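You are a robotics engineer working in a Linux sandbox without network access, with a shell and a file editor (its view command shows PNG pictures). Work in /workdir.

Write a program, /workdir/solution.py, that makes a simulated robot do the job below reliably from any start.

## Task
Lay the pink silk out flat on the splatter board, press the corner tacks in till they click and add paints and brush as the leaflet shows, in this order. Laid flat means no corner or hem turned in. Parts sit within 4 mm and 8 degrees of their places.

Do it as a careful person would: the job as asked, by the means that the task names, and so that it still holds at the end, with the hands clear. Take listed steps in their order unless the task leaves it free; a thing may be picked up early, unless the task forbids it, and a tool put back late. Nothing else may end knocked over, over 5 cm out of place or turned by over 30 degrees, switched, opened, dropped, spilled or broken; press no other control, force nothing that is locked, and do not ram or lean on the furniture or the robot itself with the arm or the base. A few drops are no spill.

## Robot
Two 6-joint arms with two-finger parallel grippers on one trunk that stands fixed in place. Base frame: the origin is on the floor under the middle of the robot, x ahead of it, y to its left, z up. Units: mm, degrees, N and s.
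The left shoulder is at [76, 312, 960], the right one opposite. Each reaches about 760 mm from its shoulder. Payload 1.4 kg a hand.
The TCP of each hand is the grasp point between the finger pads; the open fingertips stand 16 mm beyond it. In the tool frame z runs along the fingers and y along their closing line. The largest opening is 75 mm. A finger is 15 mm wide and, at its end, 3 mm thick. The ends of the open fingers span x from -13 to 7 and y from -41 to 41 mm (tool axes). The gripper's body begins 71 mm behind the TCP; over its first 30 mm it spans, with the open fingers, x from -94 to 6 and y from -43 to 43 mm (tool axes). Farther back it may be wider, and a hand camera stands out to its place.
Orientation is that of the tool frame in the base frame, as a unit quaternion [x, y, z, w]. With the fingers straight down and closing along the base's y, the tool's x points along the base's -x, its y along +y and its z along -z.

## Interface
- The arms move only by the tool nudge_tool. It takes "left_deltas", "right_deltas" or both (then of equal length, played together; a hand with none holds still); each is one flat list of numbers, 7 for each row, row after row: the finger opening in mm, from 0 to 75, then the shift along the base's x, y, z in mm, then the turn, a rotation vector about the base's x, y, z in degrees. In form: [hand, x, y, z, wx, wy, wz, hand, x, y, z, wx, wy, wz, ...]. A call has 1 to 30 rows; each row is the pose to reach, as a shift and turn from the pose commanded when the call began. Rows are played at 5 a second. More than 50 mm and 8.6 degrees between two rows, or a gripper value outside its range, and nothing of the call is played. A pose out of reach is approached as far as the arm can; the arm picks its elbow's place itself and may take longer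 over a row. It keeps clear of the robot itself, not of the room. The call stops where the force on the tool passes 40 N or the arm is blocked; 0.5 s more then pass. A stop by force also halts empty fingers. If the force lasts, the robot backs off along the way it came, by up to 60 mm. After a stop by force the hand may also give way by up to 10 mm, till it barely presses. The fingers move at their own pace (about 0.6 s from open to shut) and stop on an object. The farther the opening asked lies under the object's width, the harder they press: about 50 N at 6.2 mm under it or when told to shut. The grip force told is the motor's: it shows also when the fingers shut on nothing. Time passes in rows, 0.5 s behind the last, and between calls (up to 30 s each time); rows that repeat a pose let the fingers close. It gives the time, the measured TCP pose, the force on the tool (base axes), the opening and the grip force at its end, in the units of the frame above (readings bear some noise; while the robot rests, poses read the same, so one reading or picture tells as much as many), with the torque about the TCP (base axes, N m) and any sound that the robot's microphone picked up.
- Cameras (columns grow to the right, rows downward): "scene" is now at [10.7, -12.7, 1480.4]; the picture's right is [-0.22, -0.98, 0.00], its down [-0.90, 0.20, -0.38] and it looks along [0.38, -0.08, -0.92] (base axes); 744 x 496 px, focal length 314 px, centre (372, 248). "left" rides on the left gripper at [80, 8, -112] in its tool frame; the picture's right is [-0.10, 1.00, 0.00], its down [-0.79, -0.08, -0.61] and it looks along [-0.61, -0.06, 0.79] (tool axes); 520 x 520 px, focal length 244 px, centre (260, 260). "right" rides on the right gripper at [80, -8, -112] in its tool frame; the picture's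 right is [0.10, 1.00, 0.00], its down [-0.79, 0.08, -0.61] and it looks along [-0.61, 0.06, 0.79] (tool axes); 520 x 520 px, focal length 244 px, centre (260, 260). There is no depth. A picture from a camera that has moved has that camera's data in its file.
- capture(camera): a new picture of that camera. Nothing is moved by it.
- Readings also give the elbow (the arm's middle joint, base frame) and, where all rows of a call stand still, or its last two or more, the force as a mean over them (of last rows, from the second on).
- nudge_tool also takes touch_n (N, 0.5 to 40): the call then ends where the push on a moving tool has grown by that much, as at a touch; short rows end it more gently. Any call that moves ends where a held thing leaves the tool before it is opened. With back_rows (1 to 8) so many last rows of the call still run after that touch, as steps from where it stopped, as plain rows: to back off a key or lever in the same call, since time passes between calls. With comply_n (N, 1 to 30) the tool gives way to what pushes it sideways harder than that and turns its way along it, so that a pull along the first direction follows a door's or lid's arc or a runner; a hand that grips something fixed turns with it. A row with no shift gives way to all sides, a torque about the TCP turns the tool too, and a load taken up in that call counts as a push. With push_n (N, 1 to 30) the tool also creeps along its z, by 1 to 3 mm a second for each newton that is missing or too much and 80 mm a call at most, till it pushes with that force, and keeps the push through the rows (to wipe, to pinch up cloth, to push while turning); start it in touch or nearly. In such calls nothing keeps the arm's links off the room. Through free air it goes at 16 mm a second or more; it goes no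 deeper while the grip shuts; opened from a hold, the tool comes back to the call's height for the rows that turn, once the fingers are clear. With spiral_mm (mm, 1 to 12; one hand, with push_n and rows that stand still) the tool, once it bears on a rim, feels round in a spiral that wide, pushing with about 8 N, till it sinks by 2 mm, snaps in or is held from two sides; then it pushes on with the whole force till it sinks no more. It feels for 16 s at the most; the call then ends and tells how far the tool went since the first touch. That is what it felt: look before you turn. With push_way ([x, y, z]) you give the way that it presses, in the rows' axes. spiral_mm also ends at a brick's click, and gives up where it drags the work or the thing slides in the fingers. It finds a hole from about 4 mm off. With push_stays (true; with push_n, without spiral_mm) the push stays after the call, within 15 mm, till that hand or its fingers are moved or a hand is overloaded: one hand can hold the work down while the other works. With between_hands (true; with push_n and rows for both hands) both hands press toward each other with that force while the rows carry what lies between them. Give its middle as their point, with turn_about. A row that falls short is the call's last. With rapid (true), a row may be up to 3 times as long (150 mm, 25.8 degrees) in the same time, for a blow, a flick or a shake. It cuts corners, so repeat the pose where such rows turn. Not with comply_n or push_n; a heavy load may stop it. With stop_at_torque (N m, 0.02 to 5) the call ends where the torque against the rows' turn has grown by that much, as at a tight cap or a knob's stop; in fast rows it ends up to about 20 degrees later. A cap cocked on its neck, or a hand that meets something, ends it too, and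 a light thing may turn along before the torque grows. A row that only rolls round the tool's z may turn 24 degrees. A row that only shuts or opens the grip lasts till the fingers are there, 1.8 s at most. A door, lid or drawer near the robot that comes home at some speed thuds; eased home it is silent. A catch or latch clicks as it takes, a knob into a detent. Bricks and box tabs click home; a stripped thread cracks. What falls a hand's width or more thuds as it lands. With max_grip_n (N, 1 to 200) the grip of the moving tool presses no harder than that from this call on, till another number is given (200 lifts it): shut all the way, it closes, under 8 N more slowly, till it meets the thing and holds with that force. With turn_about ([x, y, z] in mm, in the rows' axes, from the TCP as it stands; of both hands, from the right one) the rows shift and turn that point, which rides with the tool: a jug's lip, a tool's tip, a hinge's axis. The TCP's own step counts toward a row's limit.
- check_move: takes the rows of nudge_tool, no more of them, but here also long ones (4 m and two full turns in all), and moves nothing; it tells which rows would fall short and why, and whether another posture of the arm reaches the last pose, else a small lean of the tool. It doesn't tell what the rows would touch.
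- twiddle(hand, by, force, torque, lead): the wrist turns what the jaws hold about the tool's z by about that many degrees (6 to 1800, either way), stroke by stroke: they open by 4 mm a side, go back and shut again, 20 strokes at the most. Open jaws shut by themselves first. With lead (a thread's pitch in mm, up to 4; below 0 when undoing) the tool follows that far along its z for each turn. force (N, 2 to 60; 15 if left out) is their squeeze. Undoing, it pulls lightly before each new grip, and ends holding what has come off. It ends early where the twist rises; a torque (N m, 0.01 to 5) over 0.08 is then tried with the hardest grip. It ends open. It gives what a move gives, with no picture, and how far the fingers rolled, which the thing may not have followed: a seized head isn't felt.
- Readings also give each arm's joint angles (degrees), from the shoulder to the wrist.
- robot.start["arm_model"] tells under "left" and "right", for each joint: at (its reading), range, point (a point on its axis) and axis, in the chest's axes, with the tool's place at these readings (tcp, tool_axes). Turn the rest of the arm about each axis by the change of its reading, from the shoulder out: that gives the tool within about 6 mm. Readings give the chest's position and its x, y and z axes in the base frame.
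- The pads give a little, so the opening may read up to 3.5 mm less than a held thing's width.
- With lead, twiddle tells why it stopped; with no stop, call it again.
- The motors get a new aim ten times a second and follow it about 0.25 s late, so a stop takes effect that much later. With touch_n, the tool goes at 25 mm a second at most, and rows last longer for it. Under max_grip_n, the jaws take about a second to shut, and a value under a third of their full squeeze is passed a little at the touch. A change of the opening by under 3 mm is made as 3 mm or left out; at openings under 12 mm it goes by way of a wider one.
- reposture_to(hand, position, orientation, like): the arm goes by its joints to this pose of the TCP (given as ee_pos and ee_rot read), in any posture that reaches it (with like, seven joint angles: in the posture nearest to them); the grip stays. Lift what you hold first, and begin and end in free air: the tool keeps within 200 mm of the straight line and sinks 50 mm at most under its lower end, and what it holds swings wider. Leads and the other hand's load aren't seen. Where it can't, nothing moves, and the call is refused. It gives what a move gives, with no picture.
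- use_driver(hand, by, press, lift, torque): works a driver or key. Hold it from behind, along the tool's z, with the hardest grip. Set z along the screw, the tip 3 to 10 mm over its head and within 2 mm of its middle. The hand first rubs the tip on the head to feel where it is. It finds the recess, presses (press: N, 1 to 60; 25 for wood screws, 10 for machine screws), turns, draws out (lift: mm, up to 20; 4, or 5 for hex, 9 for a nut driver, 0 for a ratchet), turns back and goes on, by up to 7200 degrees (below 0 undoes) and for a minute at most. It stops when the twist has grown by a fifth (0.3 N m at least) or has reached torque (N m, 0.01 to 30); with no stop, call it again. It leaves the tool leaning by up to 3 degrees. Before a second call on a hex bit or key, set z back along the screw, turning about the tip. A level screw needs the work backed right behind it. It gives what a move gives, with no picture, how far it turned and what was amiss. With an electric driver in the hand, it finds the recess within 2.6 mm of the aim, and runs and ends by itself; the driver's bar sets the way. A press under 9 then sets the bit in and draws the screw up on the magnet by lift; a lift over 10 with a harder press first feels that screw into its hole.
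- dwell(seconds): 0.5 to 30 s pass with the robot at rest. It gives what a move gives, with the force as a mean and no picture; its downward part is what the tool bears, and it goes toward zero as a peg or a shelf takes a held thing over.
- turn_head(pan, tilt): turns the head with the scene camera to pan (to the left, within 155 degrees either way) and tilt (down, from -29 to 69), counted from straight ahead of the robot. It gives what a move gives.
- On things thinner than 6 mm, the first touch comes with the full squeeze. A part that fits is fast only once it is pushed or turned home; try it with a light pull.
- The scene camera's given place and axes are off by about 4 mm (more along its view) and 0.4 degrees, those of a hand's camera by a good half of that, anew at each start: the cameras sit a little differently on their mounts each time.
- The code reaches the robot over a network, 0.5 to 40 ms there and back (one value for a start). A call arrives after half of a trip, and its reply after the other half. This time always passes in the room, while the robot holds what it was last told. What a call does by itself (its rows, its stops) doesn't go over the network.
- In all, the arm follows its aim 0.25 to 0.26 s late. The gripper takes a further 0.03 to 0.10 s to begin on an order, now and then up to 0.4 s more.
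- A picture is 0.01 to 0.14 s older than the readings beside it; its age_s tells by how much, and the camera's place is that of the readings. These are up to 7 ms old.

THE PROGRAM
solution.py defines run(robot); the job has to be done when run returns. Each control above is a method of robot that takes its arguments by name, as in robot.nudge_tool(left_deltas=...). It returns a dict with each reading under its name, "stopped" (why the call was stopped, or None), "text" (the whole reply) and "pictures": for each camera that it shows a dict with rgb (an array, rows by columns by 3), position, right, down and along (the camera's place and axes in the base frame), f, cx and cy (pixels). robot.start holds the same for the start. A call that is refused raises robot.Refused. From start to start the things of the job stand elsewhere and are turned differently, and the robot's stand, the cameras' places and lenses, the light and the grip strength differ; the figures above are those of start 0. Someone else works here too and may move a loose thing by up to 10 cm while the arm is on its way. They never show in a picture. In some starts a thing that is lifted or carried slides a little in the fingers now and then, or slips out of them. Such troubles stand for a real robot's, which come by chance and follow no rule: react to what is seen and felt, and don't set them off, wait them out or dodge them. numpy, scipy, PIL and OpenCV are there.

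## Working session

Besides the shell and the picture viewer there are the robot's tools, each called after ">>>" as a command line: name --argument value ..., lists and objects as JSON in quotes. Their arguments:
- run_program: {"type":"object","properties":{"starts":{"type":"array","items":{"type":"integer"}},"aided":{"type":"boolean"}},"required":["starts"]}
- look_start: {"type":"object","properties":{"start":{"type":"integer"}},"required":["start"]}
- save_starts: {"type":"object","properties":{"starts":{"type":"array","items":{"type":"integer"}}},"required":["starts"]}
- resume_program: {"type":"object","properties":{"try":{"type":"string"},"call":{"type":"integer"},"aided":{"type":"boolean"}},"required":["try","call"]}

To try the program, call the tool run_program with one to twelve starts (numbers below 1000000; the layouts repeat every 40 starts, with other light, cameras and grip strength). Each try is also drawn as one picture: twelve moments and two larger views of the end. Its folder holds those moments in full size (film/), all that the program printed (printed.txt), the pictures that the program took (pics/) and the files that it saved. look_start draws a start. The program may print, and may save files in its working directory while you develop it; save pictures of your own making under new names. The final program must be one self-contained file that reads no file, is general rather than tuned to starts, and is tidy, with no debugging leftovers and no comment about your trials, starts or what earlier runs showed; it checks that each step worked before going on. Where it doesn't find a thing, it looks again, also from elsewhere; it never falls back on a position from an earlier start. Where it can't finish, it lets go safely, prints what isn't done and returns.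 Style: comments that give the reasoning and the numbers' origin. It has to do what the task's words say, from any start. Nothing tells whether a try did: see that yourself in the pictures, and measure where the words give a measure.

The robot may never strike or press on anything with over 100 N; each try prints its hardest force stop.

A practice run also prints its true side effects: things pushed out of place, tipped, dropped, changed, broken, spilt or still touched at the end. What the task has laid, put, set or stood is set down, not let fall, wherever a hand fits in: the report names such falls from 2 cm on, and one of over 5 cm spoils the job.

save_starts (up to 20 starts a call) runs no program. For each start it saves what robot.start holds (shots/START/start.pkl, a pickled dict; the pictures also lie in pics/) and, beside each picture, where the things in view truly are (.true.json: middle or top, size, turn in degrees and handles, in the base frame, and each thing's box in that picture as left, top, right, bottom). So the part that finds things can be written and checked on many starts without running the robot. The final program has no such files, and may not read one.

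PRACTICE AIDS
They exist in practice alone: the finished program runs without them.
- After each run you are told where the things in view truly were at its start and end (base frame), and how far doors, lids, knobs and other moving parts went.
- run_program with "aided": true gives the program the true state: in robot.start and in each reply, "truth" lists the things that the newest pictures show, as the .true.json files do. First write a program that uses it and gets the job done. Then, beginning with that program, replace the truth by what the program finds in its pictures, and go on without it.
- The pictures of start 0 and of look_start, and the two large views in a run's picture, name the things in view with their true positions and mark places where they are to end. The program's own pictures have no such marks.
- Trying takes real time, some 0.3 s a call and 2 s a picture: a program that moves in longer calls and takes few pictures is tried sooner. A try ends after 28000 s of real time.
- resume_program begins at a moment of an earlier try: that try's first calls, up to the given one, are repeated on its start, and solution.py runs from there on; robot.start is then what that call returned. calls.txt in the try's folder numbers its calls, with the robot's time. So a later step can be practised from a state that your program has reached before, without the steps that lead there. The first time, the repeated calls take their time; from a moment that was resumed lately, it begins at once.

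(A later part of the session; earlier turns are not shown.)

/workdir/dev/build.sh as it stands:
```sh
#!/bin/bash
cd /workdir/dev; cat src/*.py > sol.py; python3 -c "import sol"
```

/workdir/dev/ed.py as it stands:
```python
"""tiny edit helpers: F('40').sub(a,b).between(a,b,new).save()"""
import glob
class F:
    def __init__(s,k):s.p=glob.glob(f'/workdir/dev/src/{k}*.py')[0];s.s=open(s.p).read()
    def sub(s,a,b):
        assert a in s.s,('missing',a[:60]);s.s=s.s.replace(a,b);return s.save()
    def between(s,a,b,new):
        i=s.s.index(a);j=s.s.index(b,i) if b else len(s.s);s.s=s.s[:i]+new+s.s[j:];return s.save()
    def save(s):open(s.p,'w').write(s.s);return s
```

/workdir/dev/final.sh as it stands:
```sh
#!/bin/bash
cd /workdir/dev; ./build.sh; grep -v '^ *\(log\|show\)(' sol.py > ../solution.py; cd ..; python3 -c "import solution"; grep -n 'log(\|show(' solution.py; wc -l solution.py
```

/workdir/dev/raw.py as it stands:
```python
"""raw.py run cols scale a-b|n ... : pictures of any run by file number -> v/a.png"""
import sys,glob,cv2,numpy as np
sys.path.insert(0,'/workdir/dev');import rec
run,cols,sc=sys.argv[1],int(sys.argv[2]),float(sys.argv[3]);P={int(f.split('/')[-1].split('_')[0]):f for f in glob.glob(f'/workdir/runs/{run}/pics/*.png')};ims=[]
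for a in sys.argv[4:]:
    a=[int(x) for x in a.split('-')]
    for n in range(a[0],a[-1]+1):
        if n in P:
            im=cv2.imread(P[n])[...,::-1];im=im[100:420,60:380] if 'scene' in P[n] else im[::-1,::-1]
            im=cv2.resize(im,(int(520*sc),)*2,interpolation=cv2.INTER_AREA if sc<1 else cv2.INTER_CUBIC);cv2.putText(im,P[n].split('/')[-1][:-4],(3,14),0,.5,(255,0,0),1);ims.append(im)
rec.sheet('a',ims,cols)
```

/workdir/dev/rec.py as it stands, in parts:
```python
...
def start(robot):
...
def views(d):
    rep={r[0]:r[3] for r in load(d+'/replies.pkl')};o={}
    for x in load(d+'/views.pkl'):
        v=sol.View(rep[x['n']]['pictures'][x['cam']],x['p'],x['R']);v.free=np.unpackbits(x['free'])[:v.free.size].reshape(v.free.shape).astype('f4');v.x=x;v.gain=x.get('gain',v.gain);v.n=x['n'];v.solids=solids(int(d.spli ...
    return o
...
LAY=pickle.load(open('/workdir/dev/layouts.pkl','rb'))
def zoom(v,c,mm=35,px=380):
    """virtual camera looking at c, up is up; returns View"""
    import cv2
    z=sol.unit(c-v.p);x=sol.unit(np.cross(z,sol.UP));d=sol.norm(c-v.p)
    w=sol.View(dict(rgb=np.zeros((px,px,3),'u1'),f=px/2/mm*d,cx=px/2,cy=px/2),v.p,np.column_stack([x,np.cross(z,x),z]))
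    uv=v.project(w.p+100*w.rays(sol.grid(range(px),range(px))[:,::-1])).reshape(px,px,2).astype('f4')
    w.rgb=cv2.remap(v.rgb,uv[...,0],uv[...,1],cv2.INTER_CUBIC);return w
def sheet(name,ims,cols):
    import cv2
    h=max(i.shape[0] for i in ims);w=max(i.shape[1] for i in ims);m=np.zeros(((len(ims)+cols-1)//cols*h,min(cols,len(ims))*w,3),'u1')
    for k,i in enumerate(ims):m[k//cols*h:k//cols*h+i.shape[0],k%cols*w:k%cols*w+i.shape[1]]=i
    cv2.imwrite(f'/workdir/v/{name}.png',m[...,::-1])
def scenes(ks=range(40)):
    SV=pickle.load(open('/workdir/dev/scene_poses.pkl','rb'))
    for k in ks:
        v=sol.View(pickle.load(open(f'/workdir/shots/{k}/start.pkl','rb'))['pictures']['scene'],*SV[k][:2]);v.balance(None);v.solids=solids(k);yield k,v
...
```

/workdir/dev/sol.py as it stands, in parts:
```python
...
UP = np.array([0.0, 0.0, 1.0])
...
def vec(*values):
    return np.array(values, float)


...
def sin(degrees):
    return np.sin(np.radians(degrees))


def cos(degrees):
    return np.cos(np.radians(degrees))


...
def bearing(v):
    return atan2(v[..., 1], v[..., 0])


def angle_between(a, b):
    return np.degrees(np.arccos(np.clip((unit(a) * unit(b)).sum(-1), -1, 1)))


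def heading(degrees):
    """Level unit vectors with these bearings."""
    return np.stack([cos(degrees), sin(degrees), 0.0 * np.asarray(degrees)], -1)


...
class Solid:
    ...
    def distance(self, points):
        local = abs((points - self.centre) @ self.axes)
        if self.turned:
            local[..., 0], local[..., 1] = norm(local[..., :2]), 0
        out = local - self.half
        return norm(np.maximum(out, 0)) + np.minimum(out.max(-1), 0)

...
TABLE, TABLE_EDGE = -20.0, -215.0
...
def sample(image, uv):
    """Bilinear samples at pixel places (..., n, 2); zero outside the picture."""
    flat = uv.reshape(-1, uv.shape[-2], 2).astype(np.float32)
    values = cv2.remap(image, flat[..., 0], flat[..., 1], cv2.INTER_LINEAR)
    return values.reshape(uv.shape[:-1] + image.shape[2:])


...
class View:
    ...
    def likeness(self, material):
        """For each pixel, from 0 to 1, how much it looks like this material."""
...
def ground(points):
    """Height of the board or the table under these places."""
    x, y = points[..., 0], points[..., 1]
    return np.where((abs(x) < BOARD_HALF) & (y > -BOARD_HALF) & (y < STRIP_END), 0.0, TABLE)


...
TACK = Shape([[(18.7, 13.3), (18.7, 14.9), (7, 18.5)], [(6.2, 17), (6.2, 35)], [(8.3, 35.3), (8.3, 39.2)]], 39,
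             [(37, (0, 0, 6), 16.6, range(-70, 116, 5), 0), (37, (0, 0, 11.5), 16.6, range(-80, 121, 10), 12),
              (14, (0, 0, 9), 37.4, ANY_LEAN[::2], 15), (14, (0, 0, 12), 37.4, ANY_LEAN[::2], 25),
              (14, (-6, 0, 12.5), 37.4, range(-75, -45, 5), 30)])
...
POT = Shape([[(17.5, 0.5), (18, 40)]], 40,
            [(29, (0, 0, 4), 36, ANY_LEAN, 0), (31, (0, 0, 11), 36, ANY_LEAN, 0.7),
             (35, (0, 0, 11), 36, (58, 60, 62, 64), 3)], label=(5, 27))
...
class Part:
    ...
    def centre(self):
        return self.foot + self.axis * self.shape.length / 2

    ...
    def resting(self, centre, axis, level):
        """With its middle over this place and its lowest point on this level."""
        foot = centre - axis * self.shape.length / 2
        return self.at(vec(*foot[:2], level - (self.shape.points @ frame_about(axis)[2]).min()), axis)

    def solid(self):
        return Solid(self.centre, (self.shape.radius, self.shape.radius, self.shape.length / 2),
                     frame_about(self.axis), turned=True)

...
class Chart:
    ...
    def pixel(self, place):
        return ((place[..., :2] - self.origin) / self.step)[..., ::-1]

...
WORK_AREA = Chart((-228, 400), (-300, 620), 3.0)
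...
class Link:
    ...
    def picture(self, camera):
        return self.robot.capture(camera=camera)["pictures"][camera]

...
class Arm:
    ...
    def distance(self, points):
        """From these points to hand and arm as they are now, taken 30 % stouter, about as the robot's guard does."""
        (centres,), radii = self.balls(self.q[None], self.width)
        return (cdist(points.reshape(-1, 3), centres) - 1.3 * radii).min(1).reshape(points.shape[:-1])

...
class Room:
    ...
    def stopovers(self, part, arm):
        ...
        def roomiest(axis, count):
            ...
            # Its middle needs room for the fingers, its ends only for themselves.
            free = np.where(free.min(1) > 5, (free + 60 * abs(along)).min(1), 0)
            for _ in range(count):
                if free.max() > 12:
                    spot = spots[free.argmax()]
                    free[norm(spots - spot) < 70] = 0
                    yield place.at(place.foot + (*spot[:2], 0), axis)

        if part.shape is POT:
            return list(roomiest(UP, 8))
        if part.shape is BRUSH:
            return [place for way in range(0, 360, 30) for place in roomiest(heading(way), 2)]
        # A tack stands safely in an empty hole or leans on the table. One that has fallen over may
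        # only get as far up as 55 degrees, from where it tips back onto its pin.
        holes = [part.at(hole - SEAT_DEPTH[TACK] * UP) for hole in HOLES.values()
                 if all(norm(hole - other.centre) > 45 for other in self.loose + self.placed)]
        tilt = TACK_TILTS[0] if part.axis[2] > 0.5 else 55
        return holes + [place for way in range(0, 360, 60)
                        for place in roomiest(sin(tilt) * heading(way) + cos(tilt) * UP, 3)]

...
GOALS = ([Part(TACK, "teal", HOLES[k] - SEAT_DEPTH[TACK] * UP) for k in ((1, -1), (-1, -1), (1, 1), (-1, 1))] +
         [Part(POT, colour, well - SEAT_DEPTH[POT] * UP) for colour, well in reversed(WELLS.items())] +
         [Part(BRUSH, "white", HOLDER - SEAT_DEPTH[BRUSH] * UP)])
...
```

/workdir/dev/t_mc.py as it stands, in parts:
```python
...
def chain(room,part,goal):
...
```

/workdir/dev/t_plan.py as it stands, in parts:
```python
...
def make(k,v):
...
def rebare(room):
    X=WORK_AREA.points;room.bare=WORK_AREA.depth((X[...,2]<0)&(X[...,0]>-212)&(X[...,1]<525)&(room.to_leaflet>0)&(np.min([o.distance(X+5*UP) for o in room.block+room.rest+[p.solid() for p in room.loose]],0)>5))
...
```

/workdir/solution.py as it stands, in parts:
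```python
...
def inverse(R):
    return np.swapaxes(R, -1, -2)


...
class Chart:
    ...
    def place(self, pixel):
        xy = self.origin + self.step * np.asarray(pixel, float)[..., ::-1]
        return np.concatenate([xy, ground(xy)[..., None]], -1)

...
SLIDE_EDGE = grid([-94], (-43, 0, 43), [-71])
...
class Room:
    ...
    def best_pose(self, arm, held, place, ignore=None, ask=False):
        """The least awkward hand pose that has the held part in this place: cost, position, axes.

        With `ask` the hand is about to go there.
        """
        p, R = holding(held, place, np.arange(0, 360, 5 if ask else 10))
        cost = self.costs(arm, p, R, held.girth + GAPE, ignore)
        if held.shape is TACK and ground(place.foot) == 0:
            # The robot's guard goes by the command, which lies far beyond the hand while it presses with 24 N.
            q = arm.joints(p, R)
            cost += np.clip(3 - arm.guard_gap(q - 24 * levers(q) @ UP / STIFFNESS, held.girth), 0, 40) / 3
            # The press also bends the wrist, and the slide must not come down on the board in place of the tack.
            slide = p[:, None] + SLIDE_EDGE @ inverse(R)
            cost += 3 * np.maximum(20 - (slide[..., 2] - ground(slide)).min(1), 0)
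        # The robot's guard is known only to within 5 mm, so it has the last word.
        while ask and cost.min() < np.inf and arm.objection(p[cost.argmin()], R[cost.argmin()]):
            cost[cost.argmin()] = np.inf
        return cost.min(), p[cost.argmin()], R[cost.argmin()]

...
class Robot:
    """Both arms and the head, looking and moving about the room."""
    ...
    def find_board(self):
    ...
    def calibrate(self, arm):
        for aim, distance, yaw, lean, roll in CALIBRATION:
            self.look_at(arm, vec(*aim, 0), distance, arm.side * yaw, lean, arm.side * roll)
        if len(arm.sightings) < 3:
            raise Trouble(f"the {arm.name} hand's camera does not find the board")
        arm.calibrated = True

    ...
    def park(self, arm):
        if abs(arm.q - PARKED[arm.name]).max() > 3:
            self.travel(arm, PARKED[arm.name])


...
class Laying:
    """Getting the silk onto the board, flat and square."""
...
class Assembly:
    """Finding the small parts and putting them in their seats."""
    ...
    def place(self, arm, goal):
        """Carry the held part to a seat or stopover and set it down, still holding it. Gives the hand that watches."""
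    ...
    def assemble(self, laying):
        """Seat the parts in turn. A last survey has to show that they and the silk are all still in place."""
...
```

View /workdir/v/a.png

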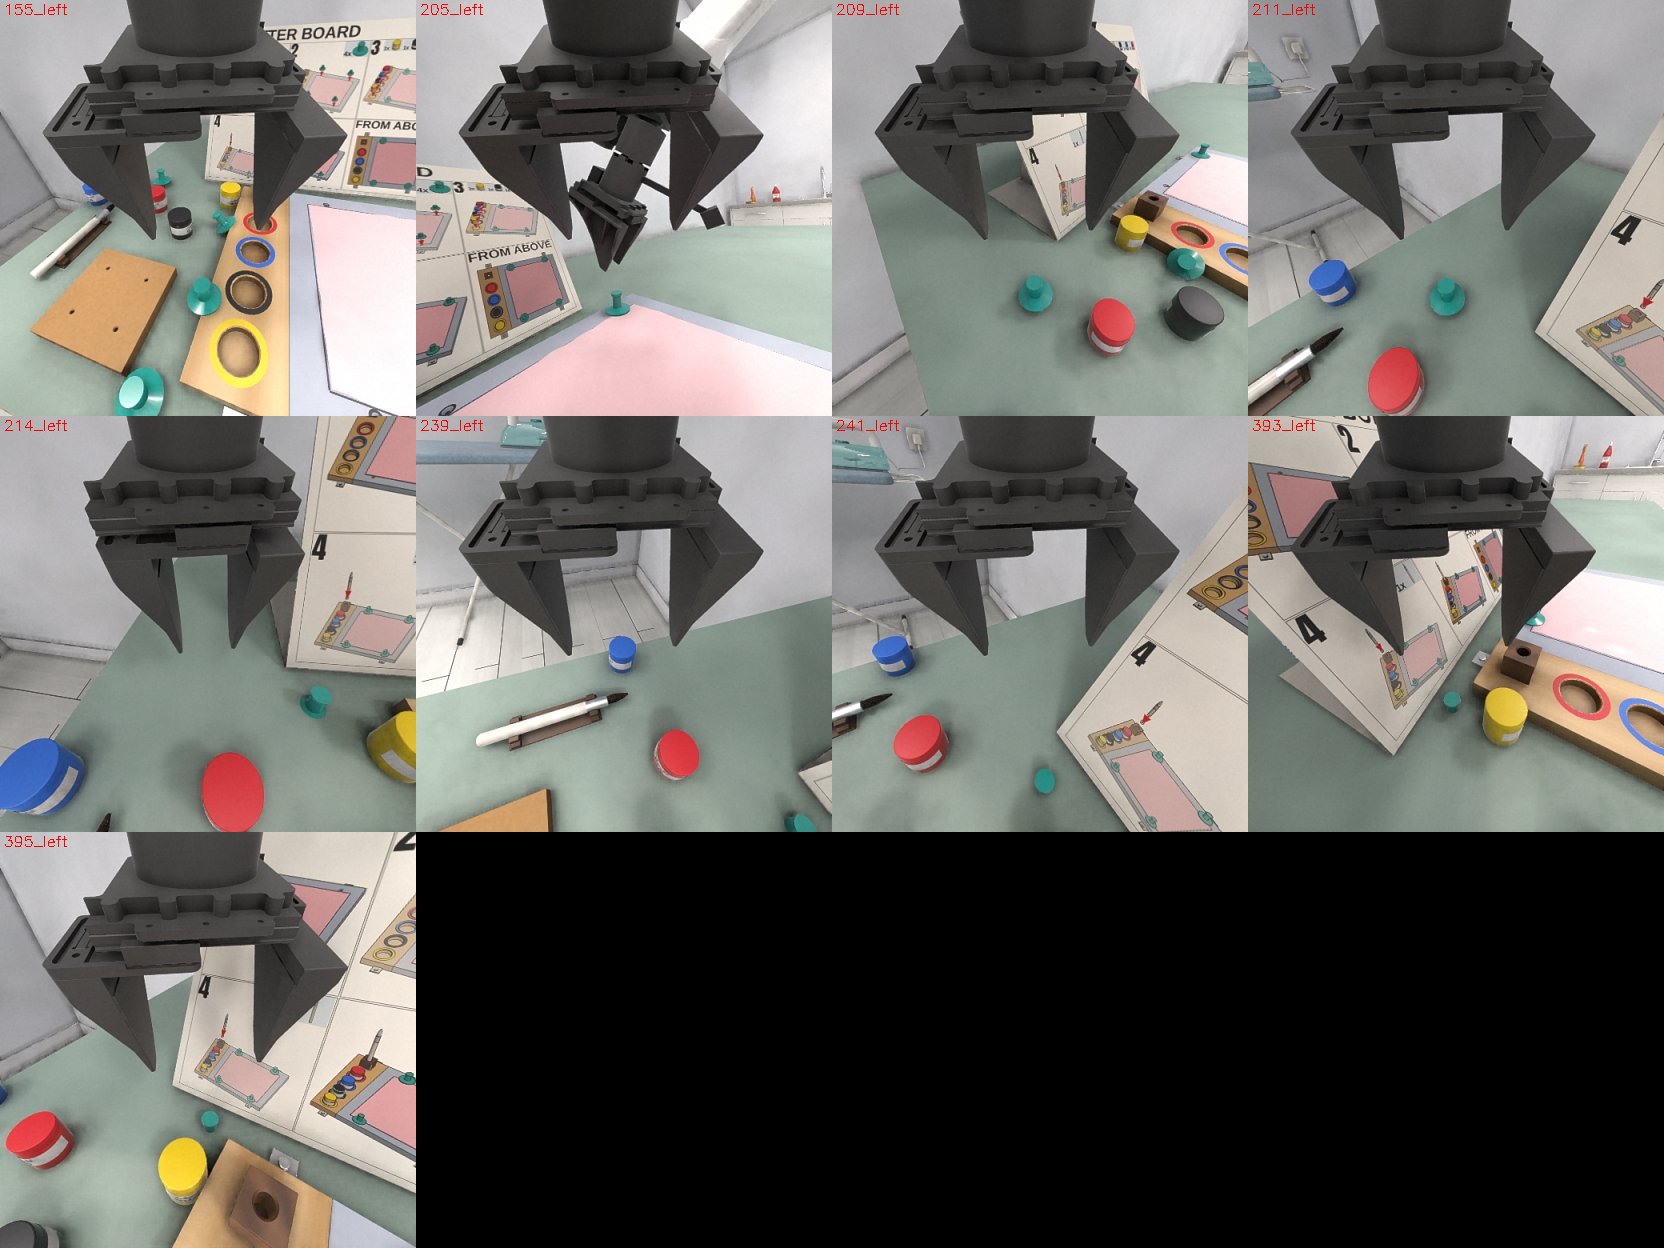

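```bash
cd /workdir/dev
cat > t_625.py <<'E'
from t_mc import *
(k,v),=rec.scenes([25])
for way in [int(a) for a in sys.argv[1:]]:
    room=make(k,v);B=rec.LAY[k][0]
    part=[p for p in room.loose if p.name=='blue pot'][0];room.loose.remove(part)
    new=part.resting(vec(443,513,758)-B,heading(way),TABLE)
    room.placed=GOALS[:5];room.loose=[p for p in room.loose if p.name not in [q.name for q in room.placed]]+[new];rebare(room);t0=time.time()
    print(way,chain(room,new,GOALS[5]),f'{time.time()-t0:.0f}s',flush=True)
E
export OMP_NUM_THREADS=1 OPENBLAS_NUM_THREADS=1; python3 t_625.py -7 173; cat src/55*.py src/80*.py
```

```text
-7 FAIL 1s
173 ok   l-40(13) 1s
# --------------------------------------------------------------- the robot

# Views of the board with the joints well spread, to fit an arm's errors: aim, distance, yaw, lean, roll.
CALIBRATION = (((-20, 60), 290, 0, 5, 0), ((0, 120), 260, 25, 20, -40), ((-40, 0), 240, -30, 15, 50),
               ((20, 60), 250, 0, 40, 0), ((-60, 100), 240, -60, 25, 20), ((-60, -40), 240, 60, 25, -20))


class Robot:
    """Both arms and the head, looking and moving about the room."""

    def __init__(self, robot):
        self.link = Link(robot)
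        self.left, self.right = self.arms = [Arm(self.link, name) for name in HANDS]
        self.head = self.head_gain = self.room = None

    def find_board(self):
        for arm in self.arms:
            arm.follow(joint_line(arm.q, PARKED[arm.name]))
        for pan, tilt in ((0, 58), (-20, 52), (20, 52)):
            self.link.call("turn_head", pan=pan, tilt=tilt)
            view = View(self.link.picture("scene"))
            p, R = view.p, view.R
            origin, axes = search_board(view)
            view.p, view.R = axes.T @ (p - origin), axes.T @ R
            if track_board(view, np.diag([40, 40, 30, 0.3, 0.3, 4.0]) ** 2):
                break
        else:
            raise Trouble("the splatter board is not to be seen")
        self.head = (view.p, view.R)
        axes = rot("z", rotvec(view.R @ R.T)[2])
        for arm in self.arms:
            arm.base, arm.axes = view.p + axes @ (arm.base - p), axes
        self.room = Room(self.arms)
        self.room.chart([self.overview()])

    def calibrate(self, arm):
        for aim, distance, yaw, lean, roll in CALIBRATION:
            self.look_at(arm, vec(*aim, 0), distance, arm.side * yaw, lean, arm.side * roll)
        if len(arm.sightings) < 3:
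            raise Trouble(f"the {arm.name} hand's camera does not find the board")
        arm.calibrated = True

    def overview(self):
        view = View(self.link.picture("scene"), *self.head)
        self.room.mask(view)
        view.balance(self.head_gain)
        self.head_gain = view.gain
        return view

    def look(self, arm):
        parts = self.room.loose + self.room.placed + [a.held.moved(*a.pose()) for a in self.arms if a.held]
        view = arm.look([self.room.holder.corners()] + [part.solid().corners() for part in parts])
        self.room.mask(view, arm)
        return view

    def look_at(self, arm, aim, distance, *posture):
        """A list with the view, or an empty one if the hand can't get there."""
        arm.opening = WIDE_OPEN
        for q in self.room.viewpoints(arm, aim, distance, *posture)[:60:20]:
            with suppress(Trouble):
                self.travel(arm, q)
                return [self.look(arm)]
        return []

    def travel(self, arm, q, ignore=None):
        for _ in range(2):
            if arm.follow(self.room.route(arm, q, ignore)):
                return
        raise Trouble(f"the {arm.name} arm was stopped on its way")

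    def press_on(self, arm, spot, R, opening, force):
        """Set the fingertips down on this spot and bear on it with so many newtons."""
        p, arm.opening = spot - R @ TIP, opening
        self.travel(arm, arm.joints(p + HOVER * UP, R))
        self.look(arm)  # tells the arm where exactly it is
        arm.move(p + 8 * UP, R, step=15)
        arm.settle(p + 5 * UP, R, 1.5)
        arm.touching, arm.push = True, -force * UP
        arm.move(p + UP, R, step=1.5)

    def ease(self, arm):
        """Take the push off without moving the part."""
        p, R = arm.pose()
        # The readings sink by 0.15 mm for each newton while the hand stays where it is.
        rows, arm.push = np.tile(arm.joints(p - 0.15 * arm.push, R), (2 + int(norm(arm.push) / 4), 1)), 0 * UP
        arm.follow(rows)

    def lift(self, arm):
        """Take the hand off what it touches."""
        self.ease(arm)
        arm.move(arm.pose()[0] + 15 * UP, step=6)
        arm.touching = False
        # Drawing back a little as it rises keeps a stretched arm within its reach.
        back = heading(bearing(arm.base - arm.pose()[0])) * (arm.q[2] < 50)
        arm.move(arm.pose()[0] + 35 * UP + 12 * back)

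    def withdraw(self):
        """After a mishap: open the empty hands that are down at the work and lift them off it."""
        for arm in self.arms:
            with suppress(Trouble):
                if arm.pose()[0][2] < 100 and not arm.held:
                    self.ease(arm)
                    arm.grip(min(arm.width + GAPE, WIDE_OPEN))
                    self.lift(arm)

    def park(self, arm):
        if abs(arm.q - PARKED[arm.name]).max() > 3:
            self.travel(arm, PARKED[arm.name])


# ------------------------------------------------------------------ the job

def run(robot):
    robot, assembly = Robot(robot), None
    try:
        robot.find_board()
        for arm in robot.arms:
            robot.calibrate(arm)
            robot.park(arm)
        laying = Laying(robot)
        laying.lay()
        assembly = Assembly(robot)
        log("snap", assembly)
        assembly.assemble(laying)
        print("The splatter board is set up.")
    except Trouble as trouble:
        undone = [goal.name for goal in assembly.missing()] if assembly else ["silk", "tacks", "paints", "brush"]
        print(f"Stopped, as {trouble}. Not done: {', '.join(undone) or 'the last check'}.")
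    for arm in robot.arms if robot.room else ():
        with suppress(Trouble):
            robot.park(arm)
```

```bash
cd /workdir/dev; python3 - <<'E'
from ed import F
F('50').sub('''        if part.shape is POT:
            return list(roomiest(UP, 8))
''','''        if part.shape is POT:
            # One that lies with its lid away from the robot has to be turned round before a hand can set it up.
            ways = range(0, 360, 45) if part.axis[2] < 0.5 else ()
            return [*roomiest(UP, 8), *(place for way in ways for place in roomiest(heading(way), 2))]
''')
E
./build.sh; export OMP_NUM_THREADS=1 OPENBLAS_NUM_THREADS=1; (python3 t_625.py -7 30 90 &  python3 t_625.py -40 -90 60; wait)
cat > t_drop.py <<'E'
"""parts dropped where they were taken: lying any way within 45 mm"""
from t_mc import *
def case2(k,v,seed):
    rng=np.random.default_rng(seed*100+k+7777);room=make(k,v)
    kind=[POT,POT,TACK][seed%3]
    parts=[p for p in room.loose if p.shape is kind];part=parts[rng.integers(len(parts))];room.loose.remove(part)
    for _ in range(500):
        c=part.centre+heading(rng.uniform(0,360))*rng.uniform(0,50)
        tilt={TACK:rng.choice([35,113]),POT:90}[kind];way=rng.uniform(0,360)
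        new=part.resting(c,sin(tilt)*heading(way)+cos(tilt)*UP,ground(c));pts=np.vstack(new.pieces+[new.foot,new.centre])
        if np.ptp(ground(pts))==0 and pts[:,0].min()>-205 and pts[:,1].max()<525 and sample(room.to_leaflet,WORK_AREA.pixel(pts)).min()>5 and min(o.distance(pts).min() for o in room.block+room.rest+[room.holder]+[p.solid() for p in room.loose])>2 and not(ground(c)==0 and c[1]>150):break
    else:return None
    g=[i for i,goal in enumerate(GOALS) if goal.name==new.name][-1]
    room.placed=GOALS[:g];room.loose=[p for p in room.loose if p.name not in [q.name for q in room.placed]]+[new]
    rebare(room);return room,new,GOALS[g]
if __name__=='__main__':
  for k,v in rec.scenes(range(int(sys.argv[1]),40,2)):
    for seed in range(int(sys.argv[2]),int(sys.argv[3])):
        x=case2(k,v,seed)
        if x:
            room,part,goal=x;t0=time.time()
            print(k,seed,part.name,(part.centre+rec.LAY[k][0]).round(),part.centre[:2].round(),f'{angle_between(part.axis,UP):.0f}@{bearing(part.axis):.0f}',chain(*x),f'{time.time()-t0:.0f}s',flush=True)
E
nohup python3 t_drop.py 0 0 3 > /tmp/d0.txt 2>&1 &
nohup python3 t_drop.py 1 0 3 > /tmp/d1.txt 2>&1 &
```

```text
-7 ok   l100(25) l-45(13) 5s
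-40 ok   l-90(24) l-45(10) 7s
-90 ok   l-45(12) 1s
30 ok   l95(24) l-45(13) 5s
90 ok   l64(15) 1s
60 ok   l95(23) l-45(13) 5s
```

```bash
cd /workdir; cat dev/stub_resume.py; echo ----; grep -n "stuck\|sunk" -r dev/src_043/*.py | head -20; sed -n '/def free/,/^    def /p' dev/src_043/70_assembly.py; ls runs | grep -E "^0(26|28|29|30|31|47)" | tr '\n' ' '
```

```text
import sys,traceback; sys.path.insert(0,'/workdir/dev')
import rec,sol
def run(robot):
    robot=rec.start(robot)
    try:
        a=rec.restore('041_start78',187,robot);a.robot.link.reply=robot.start;robot.n=625
        for arm in a.robot.arms: arm.q=arm.read_joints();arm.command=arm.q+arm.droop
        a.room.placed=sol.GOALS[:7]
        for _ in range(3):
          try:
            a.recover();a.survey()
            a.bring(sol.GOALS[7]);break
          except sol.Trouble as t:sol.log('TROUBLE',t)
    except Exception: sol.log(traceback.format_exc()[-700:])
----
dev/src_043/30_parts.py:49:    def stuck(self):
dev/src_043/30_parts.py:177:        # A tack may also be stuck in the table up to its neck. Of equal fits, the plainer pose wins.
dev/src_043/30_parts.py:179:        tries = [self.resting(self.centre, axis, ground(self.centre) - sunk).fit_at_rest(views, 15, (8, 5, 2))
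dev/src_043/30_parts.py:180:                 for axis, sunk in poses]
dev/src_043/30_parts.py:181:        best = max(tries, key=lambda part: part.quality + 0.1 * part.axis[2] - 0.2 * part.stuck)
dev/src_043/70_assembly.py:151:        if part.stuck:
dev/src_043/70_assembly.py:154:            raise Trouble(f"the {part.name} is stuck in the table")
026_start17 026_start22 026_start30 026_start33 026_start5 026_start8 028_start17 029_start17 030_start17 031_start48 031_start50 031_start54 031_start62 031_start63 031_start69 031_start73 031_start75 047_start0 047_start13 047_start16 047_start18 047_start2 047_start29 047_start37 047_start66 047_start75 047_start9 
```

```bash
cd /workdir; for r in 028_start17 029_start17 030_start17; do echo == $r; tail -14 runs/$r/out.txt | cut -c1-230; done; grep -l "stuck" runs/*/out.txt; sed -n '135,160p' dev/src_043/70_assembly.py
```

```text
== 028_start17
  [191] None stops so far: 1, the hardest at 257 N
  [193] None stops so far: 1, the hardest at 257 N
  [195] None stops so far: 1, the hardest at 257 N
  [197] None stops so far: 1, the hardest at 257 N
  [198] None stops so far: 1, the hardest at 257 N
  [200] None stops so far: 1, the hardest at 257 N
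  [202] None stops so far: 1, the hardest at 257 N
  [204] None stops so far: 1, the hardest at 257 N
  [206] None stops so far: 1, the hardest at 257 N
[207 605s] found <brush [ 65.4 455.9  -5.3] tilt 90@-2 q0.98 err [ 1.4 -1.1  0.7] t90>
[207 605s] found <yellow pot [151.6 317.2   0.2] tilt 0@-135 q0.92 err [-0.4 -0.8  0.2] t0>
[207 605s] found <black pot [  6.  356.2  -0.4] tilt 0@42 q0.80 err [ 0.  -0.8 -0.4] t0>
[207 605s] found <blue pot [ 46.  267.8  -0.1] tilt 0@-129 q0.88 err [-0.  -0.2 -0.1] t0>
[207 605s] found <red pot [194.7 239.3  -0.1] tilt 0@179 q0.79 err [-0.3 -0.7 -0.1] t0>
== 029_start17
468.0 [369.0, 454.7, 777.2] [0.9, -0.2, 7.2] 0.0 0.2 [([386.0, 449.0, 756.0], 33)]
469.1 [368.9, 454.6, 777.2] [1.2, 0.4, 7.6] 0.0 0.3 [([386.0, 449.0, 756.0], 33)]
470.2 [368.6, 454.0, 777.0] [0.9, 0.1, 5.8] 0.0 0.4 [([386.0, 449.0, 756.0], 33)]
471.3 [363.6, 449.9, 777.0] [1.0, 0.4, 0.8] 0.0 0.1 [([384.0, 447.0, 756.0], 35)]
472.5 [359.1, 446.5, 777.2] [0.9, 1.0, -0.3] 0.0 0.0 [([381.0, 445.0, 756.0], 35)]
473.6 [356.9, 446.1, 781.0] [0.7, 0.2, 0.3] 0.0 0.1 [([381.0, 445.0, 756.0], 35)]
474.7 [353.8, 444.1, 785.9] [-0.2, 0.2, 0.1] 0.0 0.0 [([381.0, 445.0, 756.0], 35)]
475.8 [354.0, 443.8, 791.9] [-1.0, -0.5, -0.3] 0.0 0.0 [([381.0, 445.0, 756.0], 35)]
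== 030_start17
465.8 [357.4, 443.7, 766.1] [1.2, 0.1, -0.6] 36.0 0.1 [([362.0, 444.0, 737.0], 0)]
466.5 [357.2, 443.7, 768.1] [1.3, 0.8, -0.8] 36.0 0.1 [([362.0, 444.0, 737.0], 0)]
  [3] None heard: thud, thud
469.2 [354.0, 443.1, 769.3] [1.0, 0.5, -0.1] 0.0 11.3 [([559.0, 768.0, 16.0], 114)]
470.3 [354.0, 443.1, 769.3] [-0.1, -0.6, -1.4] 0.0 10.7 [([550.0, 827.0, 16.0], 114)]
471.5 [354.3, 443.1, 773.5] [0.4, 0.6, -1.3] 0.0 11.0 [([544.0, 829.0, 16.0], 114)]
472.6 [353.2, 442.9, 779.2] [0.2, 0.1, -0.2] 0.0 11.4 [([544.0, 829.0, 16.0], 114)]
473.7 [353.3, 443.7, 785.2] [0.6, 0.2, -0.4] 0.0 11.1 [([544.0, 829.0, 16.0], 114)]
474.8 [354.2, 443.1, 791.2] [0.7, 0.5, -0.7] 0.0 11.3 [([544.0, 829.0, 16.0], 114)]
476.0 [353.2, 442.8, 797.2] [-0.2, 0.1, -0.9] 0.0 11.3 [([544.0, 829.0, 16.0], 114)]
477.1 [354.8, 442.4, 802.4] [-0.1, 0.3, -1.6] 0.0 11.0 [([544.0, 829.0, 16.0], 114)]
runs/031_start69/out.txt
runs/047_start9/out.txt
runs/049_start414/out.txt
            for other in room.loose + room.placed:
                if norm(other.centre - view.p) < norm(part.centre - view.p) - 20:
                    view.hide(np.vstack(other.pieces), 3)
            if view.sees(np.vstack(part.pieces)).mean() < 0.2:
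                continue  # a pot or the robot's plate is in the way; the grip will tell
            seen = part.fit([view], (8, 8, 1), 2 if part.shape is TACK else (0.5, 0.5, 2))
            log("before pick", seen, seen.foot - part.foot)
            if seen.quality < PLAIN - 0.1:  # so close and aslant, glints take more of the silhouette
                raise Trouble(f"the {part.name} is no longer where it was")
            # One picture tells the way to a part well, but a pixel of its width is 3 mm of its distance.
            ray = unit(seen.centre - view.p)
            farther = ray @ (seen.centre - part.centre)
            part.foot, part.axis = seen.foot + ray * (np.clip(farther, -2, 2) - farther), seen.axis
            p, R = nearest_hold(held, part, R)
        arm.move(p, R, step=8)
        arm.settle(p, R, 1)
        if part.stuck:
            # It comes free with a jerk, which a hard grip would pass on to the arm.
            arm.grip(0, most=3)
            raise Trouble(f"the {part.name} is stuck in the table")
        wedged = room.is_wedged(part) and self.hold_block(room.other(arm), part)
        arm.grip(0)
        log("gripped", arm.width, arm.pose()[0] - p, part)
        self.check_grip(arm, held, 4.0)
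        room.loose.remove(part)
        arm.held, self.taken = part.seen_from(*arm.pose()), (part, R)
```

```bash
cd /workdir/dev; sleep 420; cat /tmp/d0.txt /tmp/d1.txt | wc -l; cat /tmp/d0.txt /tmp/d1.txt | grep -v " ok " | sort -n; pgrep -f t_drop
```

```text
120
2 2 tack [213. 372. 755.] [-187.  362.] 113@38 hard l85D(90) l35(4) 7s
13 0 black pot [635. 282. 758.] [185. 372.] 90@-25 FAIL 1s
13 2 tack [296. 171. 755.] [-154.  261.] 113@-157 FAIL 2s
33 2 tack [465. 169. 755.] [ 65. 259.] 113@-152 FAIL 2s
35 0 black pot [174. 428. 758.] [-176.  468.] 90@-106 FAIL 2s
35 1 black pot [173. 447. 758.] [-177.  487.] 90@-101 FAIL 2s
```

```bash
cd /workdir/dev; python3 - <<'E'
from ed import F
F('50').sub('''            # The press also bends the wrist, and the slide must not come down on the board in place of the tack.
            slide = p[:, None] + SLIDE_EDGE @ inverse(R)
            cost += 3 * np.maximum(20 - (slide[..., 2] - ground(slide)).min(1), 0)
''','''        if ground(place.foot) == 0:
            # The slide must not come down on the board before the part is home. A grip that is 5 degrees off
            # lowers it by 10 mm, and the wrist that bends as a tack is pressed by as much again.
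            slide, wanted = p[:, None] + SLIDE_EDGE @ inverse(R), 20 if held.shape is TACK else 10
            cost += 3 * np.maximum(wanted - (slide[..., 2] - ground(slide)).min(1), 0)
''')
E
./build.sh; export OMP_NUM_THREADS=1 OPENBLAS_NUM_THREADS=1; python3 t_625.py -7 173 90; cat /tmp/d0.txt /tmp/d1.txt | grep pot | awk '{print $(NF-2), $(NF-1)}' | head -80 | tr '\n' ';'
cat > stub_lying.py <<'E'
import sys,traceback; sys.path.insert(0,'/workdir/dev')
import rec,sol
def run(robot):
    robot=rec.start(robot)
    try:
        r=sol.Robot(robot);r.find_board();r.room.placed=sol.GOALS[:5]
        for arm in r.arms:r.calibrate(arm);r.park(arm)
        laying=sol.Laying(r);a=sol.Assembly(r);sol.log('snap',a);a.assemble(laying);sol.log('DONE')
    except Exception: sol.log(traceback.format_exc()[-700:])
E
cp stub_lying.py ../solution.py
```

```text
-7 ok   l100(25) l-45(13) 5s
173 ok   l-40(13) 1s
90 ok   l64(15) 1s
l85(18) l45(5);ok l-40(11);ok l-55(10);l90(18) l60(8);l-80(18) l45(6);l135(21) l45(6);ok l60(9);ok l50(6);ok l55(13);l95(20) l60(9);ok l60(13);ok l60(10);l105(19) l45(6);l120(17) l45(6);ok l-50(16);ok l64(13);l-55(18) l10(4);ok l-45(10);ok l55(8);ok l-40(11);ok l60(11);l100(19) l50(7);l95(19) l60(7);ok l-40(12);l90(20) l60(9);ok r-45(11);ok l-35(13);ok l-45(14);ok l-45(13);l95(18) l60(9);ok r-45(11);ok r-40(11);ok l60(10);ok l-35(19);l90(17) l50(7);l90(19) l50(9);l-90(21) r-45(9);l95(18) l50(7);ok l45(5);l90(15) l45(5);ok r-45(10);ok l-45(13);ok l55(6);l90(19) l55(9);ok r-45(11);ok l-45(13);ok l60(9);l100(46) l60(8);ok l-55(14);ok l55(14);l-80(19) l45(6);ok l-45(13);90@-25 FAIL;ok l-45(14);l110(24) l55(13);l-85(51) l-45(9);l115(21) l45(7);l90(19) l50(6);ok l-45(13);ok l45(10);ok l-45(12);ok l45(7);ok l-50(11);l110(18) l60(7);ok l-45(9);l90(26) l-45(13);ok l60(12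);ok l64(21);l105(19) l45(7);r135(22) r45(9);l-80(20) l50(7);ok l-45(8);ok l-45(12);l90(21) l55(10);90@-106 FAIL;90@-101 FAIL;l-105(19) l55(8);ok l60(10);ok l-35(11);ok l55(7);
```

```bash
cd /workdir; head -12 solution.py; ls runs | tail -2
```

```text
import sys,traceback; sys.path.insert(0,'/workdir/dev')
import rec,sol
def run(robot):
    robot=rec.start(robot)
    try:
        r=sol.Robot(robot);r.find_board();r.room.placed=sol.GOALS[:5]
        for arm in r.arms:r.calibrate(arm);r.park(arm)
        laying=sol.Laying(r);a=sol.Assembly(r);sol.log('snap',a);a.assemble(laying);sol.log('DONE')
    except Exception: sol.log(traceback.format_exc()[-700:])
055_start634
055_start635
```

>>> resume_program --try "055_start625" --call 470 --aided true

```text
start 625: the program ran to its end; ended at 1306 s after 346 calls; force stops 0; side effects: none; picture: runs/056_start625/film.png
truly, at the start (base frame, mm): pink silk middle [463.0, -291.0, 757.0], its own corners [[489.0, -229.0, 740.0], [502.0, -359.0, 740.0], [393.0, -391.0, 740.0], [397.0, -178.0, 742.0]], 43% lying open; splatter board top [500.0, 10.0, 760.0], turned -90.0 degrees; red paint pot middle [663.0, 401.0, 760.0], turned -70.0 degrees; blue paint pot middle [404.0, 519.0, 760.0], turned -36.0 degrees; black paint pot middle [324.0, 490.0, 760.0], turned 162.0 degrees; yellow paint pot middle [643.0, 284.0, 760.0], turned 1.0 degrees; white splatter brush middle [459.0, 461.0, 754.0], turned -92.0 degrees; silk tack middle [566.0, 285.0, 756.0], turned 162.0 degrees; silk tack middle [373.0, 263.0, 757.0], turned -149.0 degrees; silk tack middle [364.0, 337.0, 764.0], turned 96.0 degrees; silk tack middle [508.0, 354.0, 759.0], turned -129.0 degrees; tack block middle [389.0, 368.0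, 749.0], turned -84.0 degrees; brush rest middle [453.0, 462.0, 747.0], turned -92.0 degrees
truly, at the end (base frame, mm): pink silk middle [500.0, 11.0, 760.0], its own corners [[623.0, 135.0, 760.0], [624.0, -112.0, 760.0], [377.0, -113.0, 760.0], [377.0, 136.0, 760.0]], 100% lying open; splatter board top [500.0, 10.0, 760.0], turned -90.0 degrees; red paint pot middle [555.0, 207.0, 769.0], turned -76.0 degrees; blue paint pot middle [555.0, 387.0, 758.0], turned -47.0 degrees; black paint pot middle [324.0, 490.0, 760.0], turned 162.0 degrees; yellow paint pot middle [643.0, 284.0, 760.0], turned 1.0 degrees; white splatter brush middle [459.0, 461.0, 754.0], turned -92.0 degrees; silk tack middle [631.0, -85.0, 768.0], turned 69.0 degrees; silk tack middle [369.0, 105.0, 768.0], turned -103.0 degrees; silk tack middle [631.0, 105.0, 768.0], turned 56.0 degrees; silk tack middle [369.0, -85.0, 768.0], turned 165.0 degrees; brush rest middle [453.0, 462.0, 747.0], turned -92.0 degrees; tack block middle [389.0, 368.0, 749.0], turned -83.0 degrees; splatter board leaflet middle [819.0, 104.0, 873.0], turned -83.0 degrees
```

```bash
cd /workdir; grep -v "seated <tack\|found <\(brush\|yellow\|black\)\|silk lack" runs/056_start625/out.txt | cut -c1-200 | head -80
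```

```text
[31 714s] snap 
[42 725s] found <blue pot [-58.3 502.4  -0.3] tilt 90@-7 q0.87 err [-1.3 -0.6  1.7] t90>
[48 742s] examined 2 <blue pot [-58.1 502.9   1. ] tilt 90@173 q0.90 err [-1.1 -0.1  3. ] t90> [0.2 0.5 1.2]
[48 742s] plan 19.67 left 100.0 [  0.  288.   -2.1] [0. 1. 0.]
[51 750s] before pick <blue pot [-58.4 503.3   0.3] tilt 90@-8 q0.86 err [-1.4  0.3  2.3] t90> [-0.3  0.7 -0.6]
[56 753s] before pick <blue pot [-57.5 503.5  -0.4] tilt 90@-8 q0.84 err [-0.5  0.5  1.6] t90> [ 0.9  0.1 -0.6]
[59 757s] gripped 35.1 [ 1.1 -0.2  0.1] <blue pot [-57.5 503.5  -0.4] tilt 90@-8 q0.87 err [0.5 0.5 1.6] t90>
[68 771s] held <blue pot [ -3.3 288.7  45.7] tilt 92@90 q0.96 err [-0.3  0.7 -0.3] t90> 34.9 2
[72 773s] held <blue pot [  1.3 289.6   9.6] tilt 91@91 q0.94 err [ 0.3  1.6 -0.4] t88> 34.9 2
[78 778s] set down [ 0.7 -0.9 -1.1] [0.9 0.1 3.4] <blue pot [  0.7 287.1  -3.2] tilt 90@90 q0.00 err [ 0.7  2.1 -2.2] t87>
[88 799s] examined 2 <blue pot [  4.3 258.1  -3.6] tilt 90@90 q0.52 err [  0.3 -26.9  -1.6] t90> [  4.3 -29.9  -1.5]
[88 799s] plan 21.28 left -90.0 [ 36.  360.   -2.1] [-0.7 -0.7  0. ]
[91 810s] before pick <blue pot [  3.4 259.8  -3.5] tilt 90@-89 q0.66 err [ -0.6 -25.2  -1.5] t90> [-1.1  1.7  0.2]
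[96 813s] before pick <blue pot [  3.6 260.3  -3.4] tilt 90@-89 q0.64 err [ -0.4 -24.7  -1.4] t90> [0.1 0.5 0. ]
[99 816s] gripped 34.4 [-0.8 -0.6 -0.6] <blue pot [  3.6 260.3  -3.4] tilt 90@-89 q0.00 err [  0.6 -24.7  -1.4] t90>
[108 829s] held <blue pot [ 36.6 360.4  48.5] tilt 89@-135 q0.28 err [-18.4 -15.6  -1.5] t90> 34.4 2
[113 839s] held <blue pot [ 35.4 362.7  10.8] tilt 90@-135 q0.50 err [-17.6 -16.3  -1.2] t90> 34.4 1
[119 844s] set down [ 2.4  0.6 -1.3] [ 0.1 -1.   1.3] <blue pot [ 38.4 360.6  -3.3] tilt 90@-135 q0.00 err [-18.6 -15.4  -1.3] t89>
[127 857s] examined 2 None None
[127 857s] TROUBLE the blue pot is no longer where it was
[148 892s] seated <red pot [ 55.8 197.6   8.2] tilt 2@-151 q1.00 err [ 0.8  0.6 -0.8] t0>
[152 901s] seated <blue pot [ -3.  198.    9.5] tilt 0@0 q0.00 err [ -58.  -179.    11.5] t90>
[152 901s] seated <blue pot [ -5.7 198.5  -2.5] tilt 1@173 q0.42 err [ -60.7 -178.5   -0.5] t90>
[152 901s] seat checked blue pot 2 False
[152 901s] found <blue pot [ 55.2 377.4  -1.7] tilt 90@43 q0.76 err [0.2 0.4 0.3] t90>
[158 922s] examined 2 None None
[158 922s] TROUBLE the blue pot is no longer where it was
[179 957s] seated <red pot [ 55.6 197.3   8.3] tilt 1@-123 q0.98 err [ 0.6  0.3 -0.7] t0>
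[183 963s] seated <blue pot [ -3.  198.    9.5] tilt 0@0 q0.00 err [ -58.  -179.    11.5] t90>
[183 963s] seated <blue pot [ -5.5 198.6  -2.5] tilt 1@169 q0.36 err [ -60.5 -178.4   -0.5] t90>
[183 963s] seat checked blue pot 2 False
[183 963s] found <blue pot [ 56.  378.1  -2.4] tilt 90@42 q0.73 err [ 1.   1.1 -0.4] t90>
[189 985s] examined 2 None None
[189 985s] TROUBLE the blue pot is no longer where it was
[210 1018s] seated <red pot [ 55.8 197.5   8.3] tilt 2@-171 q1.00 err [ 0.8  0.5 -0.7] t0>
[214 1026s] seated <blue pot [ -3.  198.    9.5] tilt 0@0 q0.00 err [ -58.  -179.    11.5] t90>
[214 1026s] seated <blue pot [ -5.6 198.5  -2.4] tilt 1@-170 q0.39 err [ -60.6 -178.5   -0.4] t90>
[214 1026s] seat checked blue pot 2 False
[220 1047s] examined 2 None None
[220 1047s] TROUBLE the blue pot is no longer where it was
[242 1083s] seated <red pot [ 55.7 197.4   8.2] tilt 1@-165 q1.00 err [ 0.7  0.4 -0.8] t0>
[246 1093s] seated <blue pot [ -3.  198.    9.5] tilt 0@0 q0.00 err [ -58.  -179.    11.5] t90>
[246 1093s] seated <blue pot [ -5.8 198.6  -2.3] tilt 1@-175 q0.34 err [ -60.8 -178.4   -0.3] t90>
[246 1093s] seat checked blue pot 2 False
[246 1093s] found <blue pot [ 55.6 377.3  -2.2] tilt 90@43 q0.74 err [ 0.6  0.3 -0.2] t90>
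[252 1113s] examined 2 None None
[252 1113s] TROUBLE the blue pot is no longer where it was
[273 1148s] seated <red pot [ 55.5 197.3   8.3] tilt 0@-167 q0.98 err [ 0.5  0.3 -0.7] t0>
[277 1155s] seated <blue pot [ -3.  198.    9.5] tilt 0@0 q0.00 err [ -58.  -179.    11.5] t90>
[277 1155s] seated <blue pot [ -5.4 198.7  -2.6] tilt 1@179 q0.38 err [ -60.4 -178.3   -0.6] t90>
[277 1155s] seat checked blue pot 2 False
[277 1155s] found <blue pot [ 56.6 378.3  -2.7] tilt 90@42 q0.57 err [ 1.6  1.3 -0.7] t90>
[283 1177s] examined 2 None None
[283 1177s] TROUBLE the blue pot is no longer where it was
[304 1210s] seated <red pot [ 55.8 197.5   8.4] tilt 2@-145 q0.98 err [ 0.8  0.5 -0.6] t0>
[308 1218s] seated <blue pot [ -3.  198.    9.5] tilt 0@0 q0.00 err [ -58.  -179.    11.5] t90>
[308 1218s] seated <blue pot [ -5.6 198.9  -2.7] tilt 1@-168 q0.46 err [ -60.6 -178.1   -0.7] t90>
[308 1218s] seat checked blue pot 2 False
[314 1240s] examined 2 None None
[314 1240s] TROUBLE the blue pot is no longer where it was
[336 1276s] seated <red pot [ 55.9 197.4   8.1] tilt 2@-166 q0.99 err [ 0.9  0.4 -0.9] t0>
[340 1285s] seated <blue pot [ -3.  198.    9.5] tilt 0@0 q0.00 err [ -58.  -179.    11.5] t90>
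[340 1285s] seated <blue pot [ -5.7 198.7  -2.5] tilt 1@174 q0.35 err [ -60.7 -178.3   -0.5] t90>
[340 1285s] seat checked blue pot 2 False
[346 1306s] examined 2 None None
[346 1306s] TROUBLE the blue pot is no longer where it was
[346 1306s] Traceback (most recent call last):
  File "solution.py", line 8, in run
    laying=sol.Laying(r);a=sol.Assembly(r);sol.log('snap',a);a.assemble(laying);sol.log('DONE')
                                                             ~~~~~~~~~~^^^^^^^^
  File "/workdir/dev/sol.py", line 2205, in assemble
    raise troubles[-1]
  File "/workdir/dev/sol.py", line 2199, in assemble
    self.bring(goal)
    ~~~~~~~~~~^^^^^^
  File "/workdir/dev/sol.py", line 2132, in bring
    self.examine(part)
    ~~~~~~~~~~~~^^^^^^
  File "/workdir/dev/sol.py", line 1934, in examine
    raise Trouble(f"the {part.name} is no longer where it was")
```

```bash
cd /workdir/dev; cat > t_lying.py <<'E'
import rec,sol,sys
from sol import *
V=rec.views('/workdir/runs/056_start625');B=rec.LAY[25][0]
def near(n):return [V[k] for k in sorted(V) if k<=n][-2:]
ims=[]
for n,c in((48,(-57,503,-2)),(88,(4,285,-2)),(127,(55,377,-2)),(158,(55,377,-2)),(220,(55,377,-2))):
    for v in near(n):
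        w=rec.zoom(v,vec(*c),45,240);w2=rec.zoom(v,vec(*c),45,240)
        l=v.likeness('blue');keep=v.rgb;v.rgb=np.uint8(np.dstack([l*255]*3));m=rec.zoom(v,vec(*c),45,240).rgb;v.rgb=keep
        ims+=[w.rgb,m]
rec.sheet('a',ims,8)
E
python3 t_lying.py
```

```text
(no output)
```

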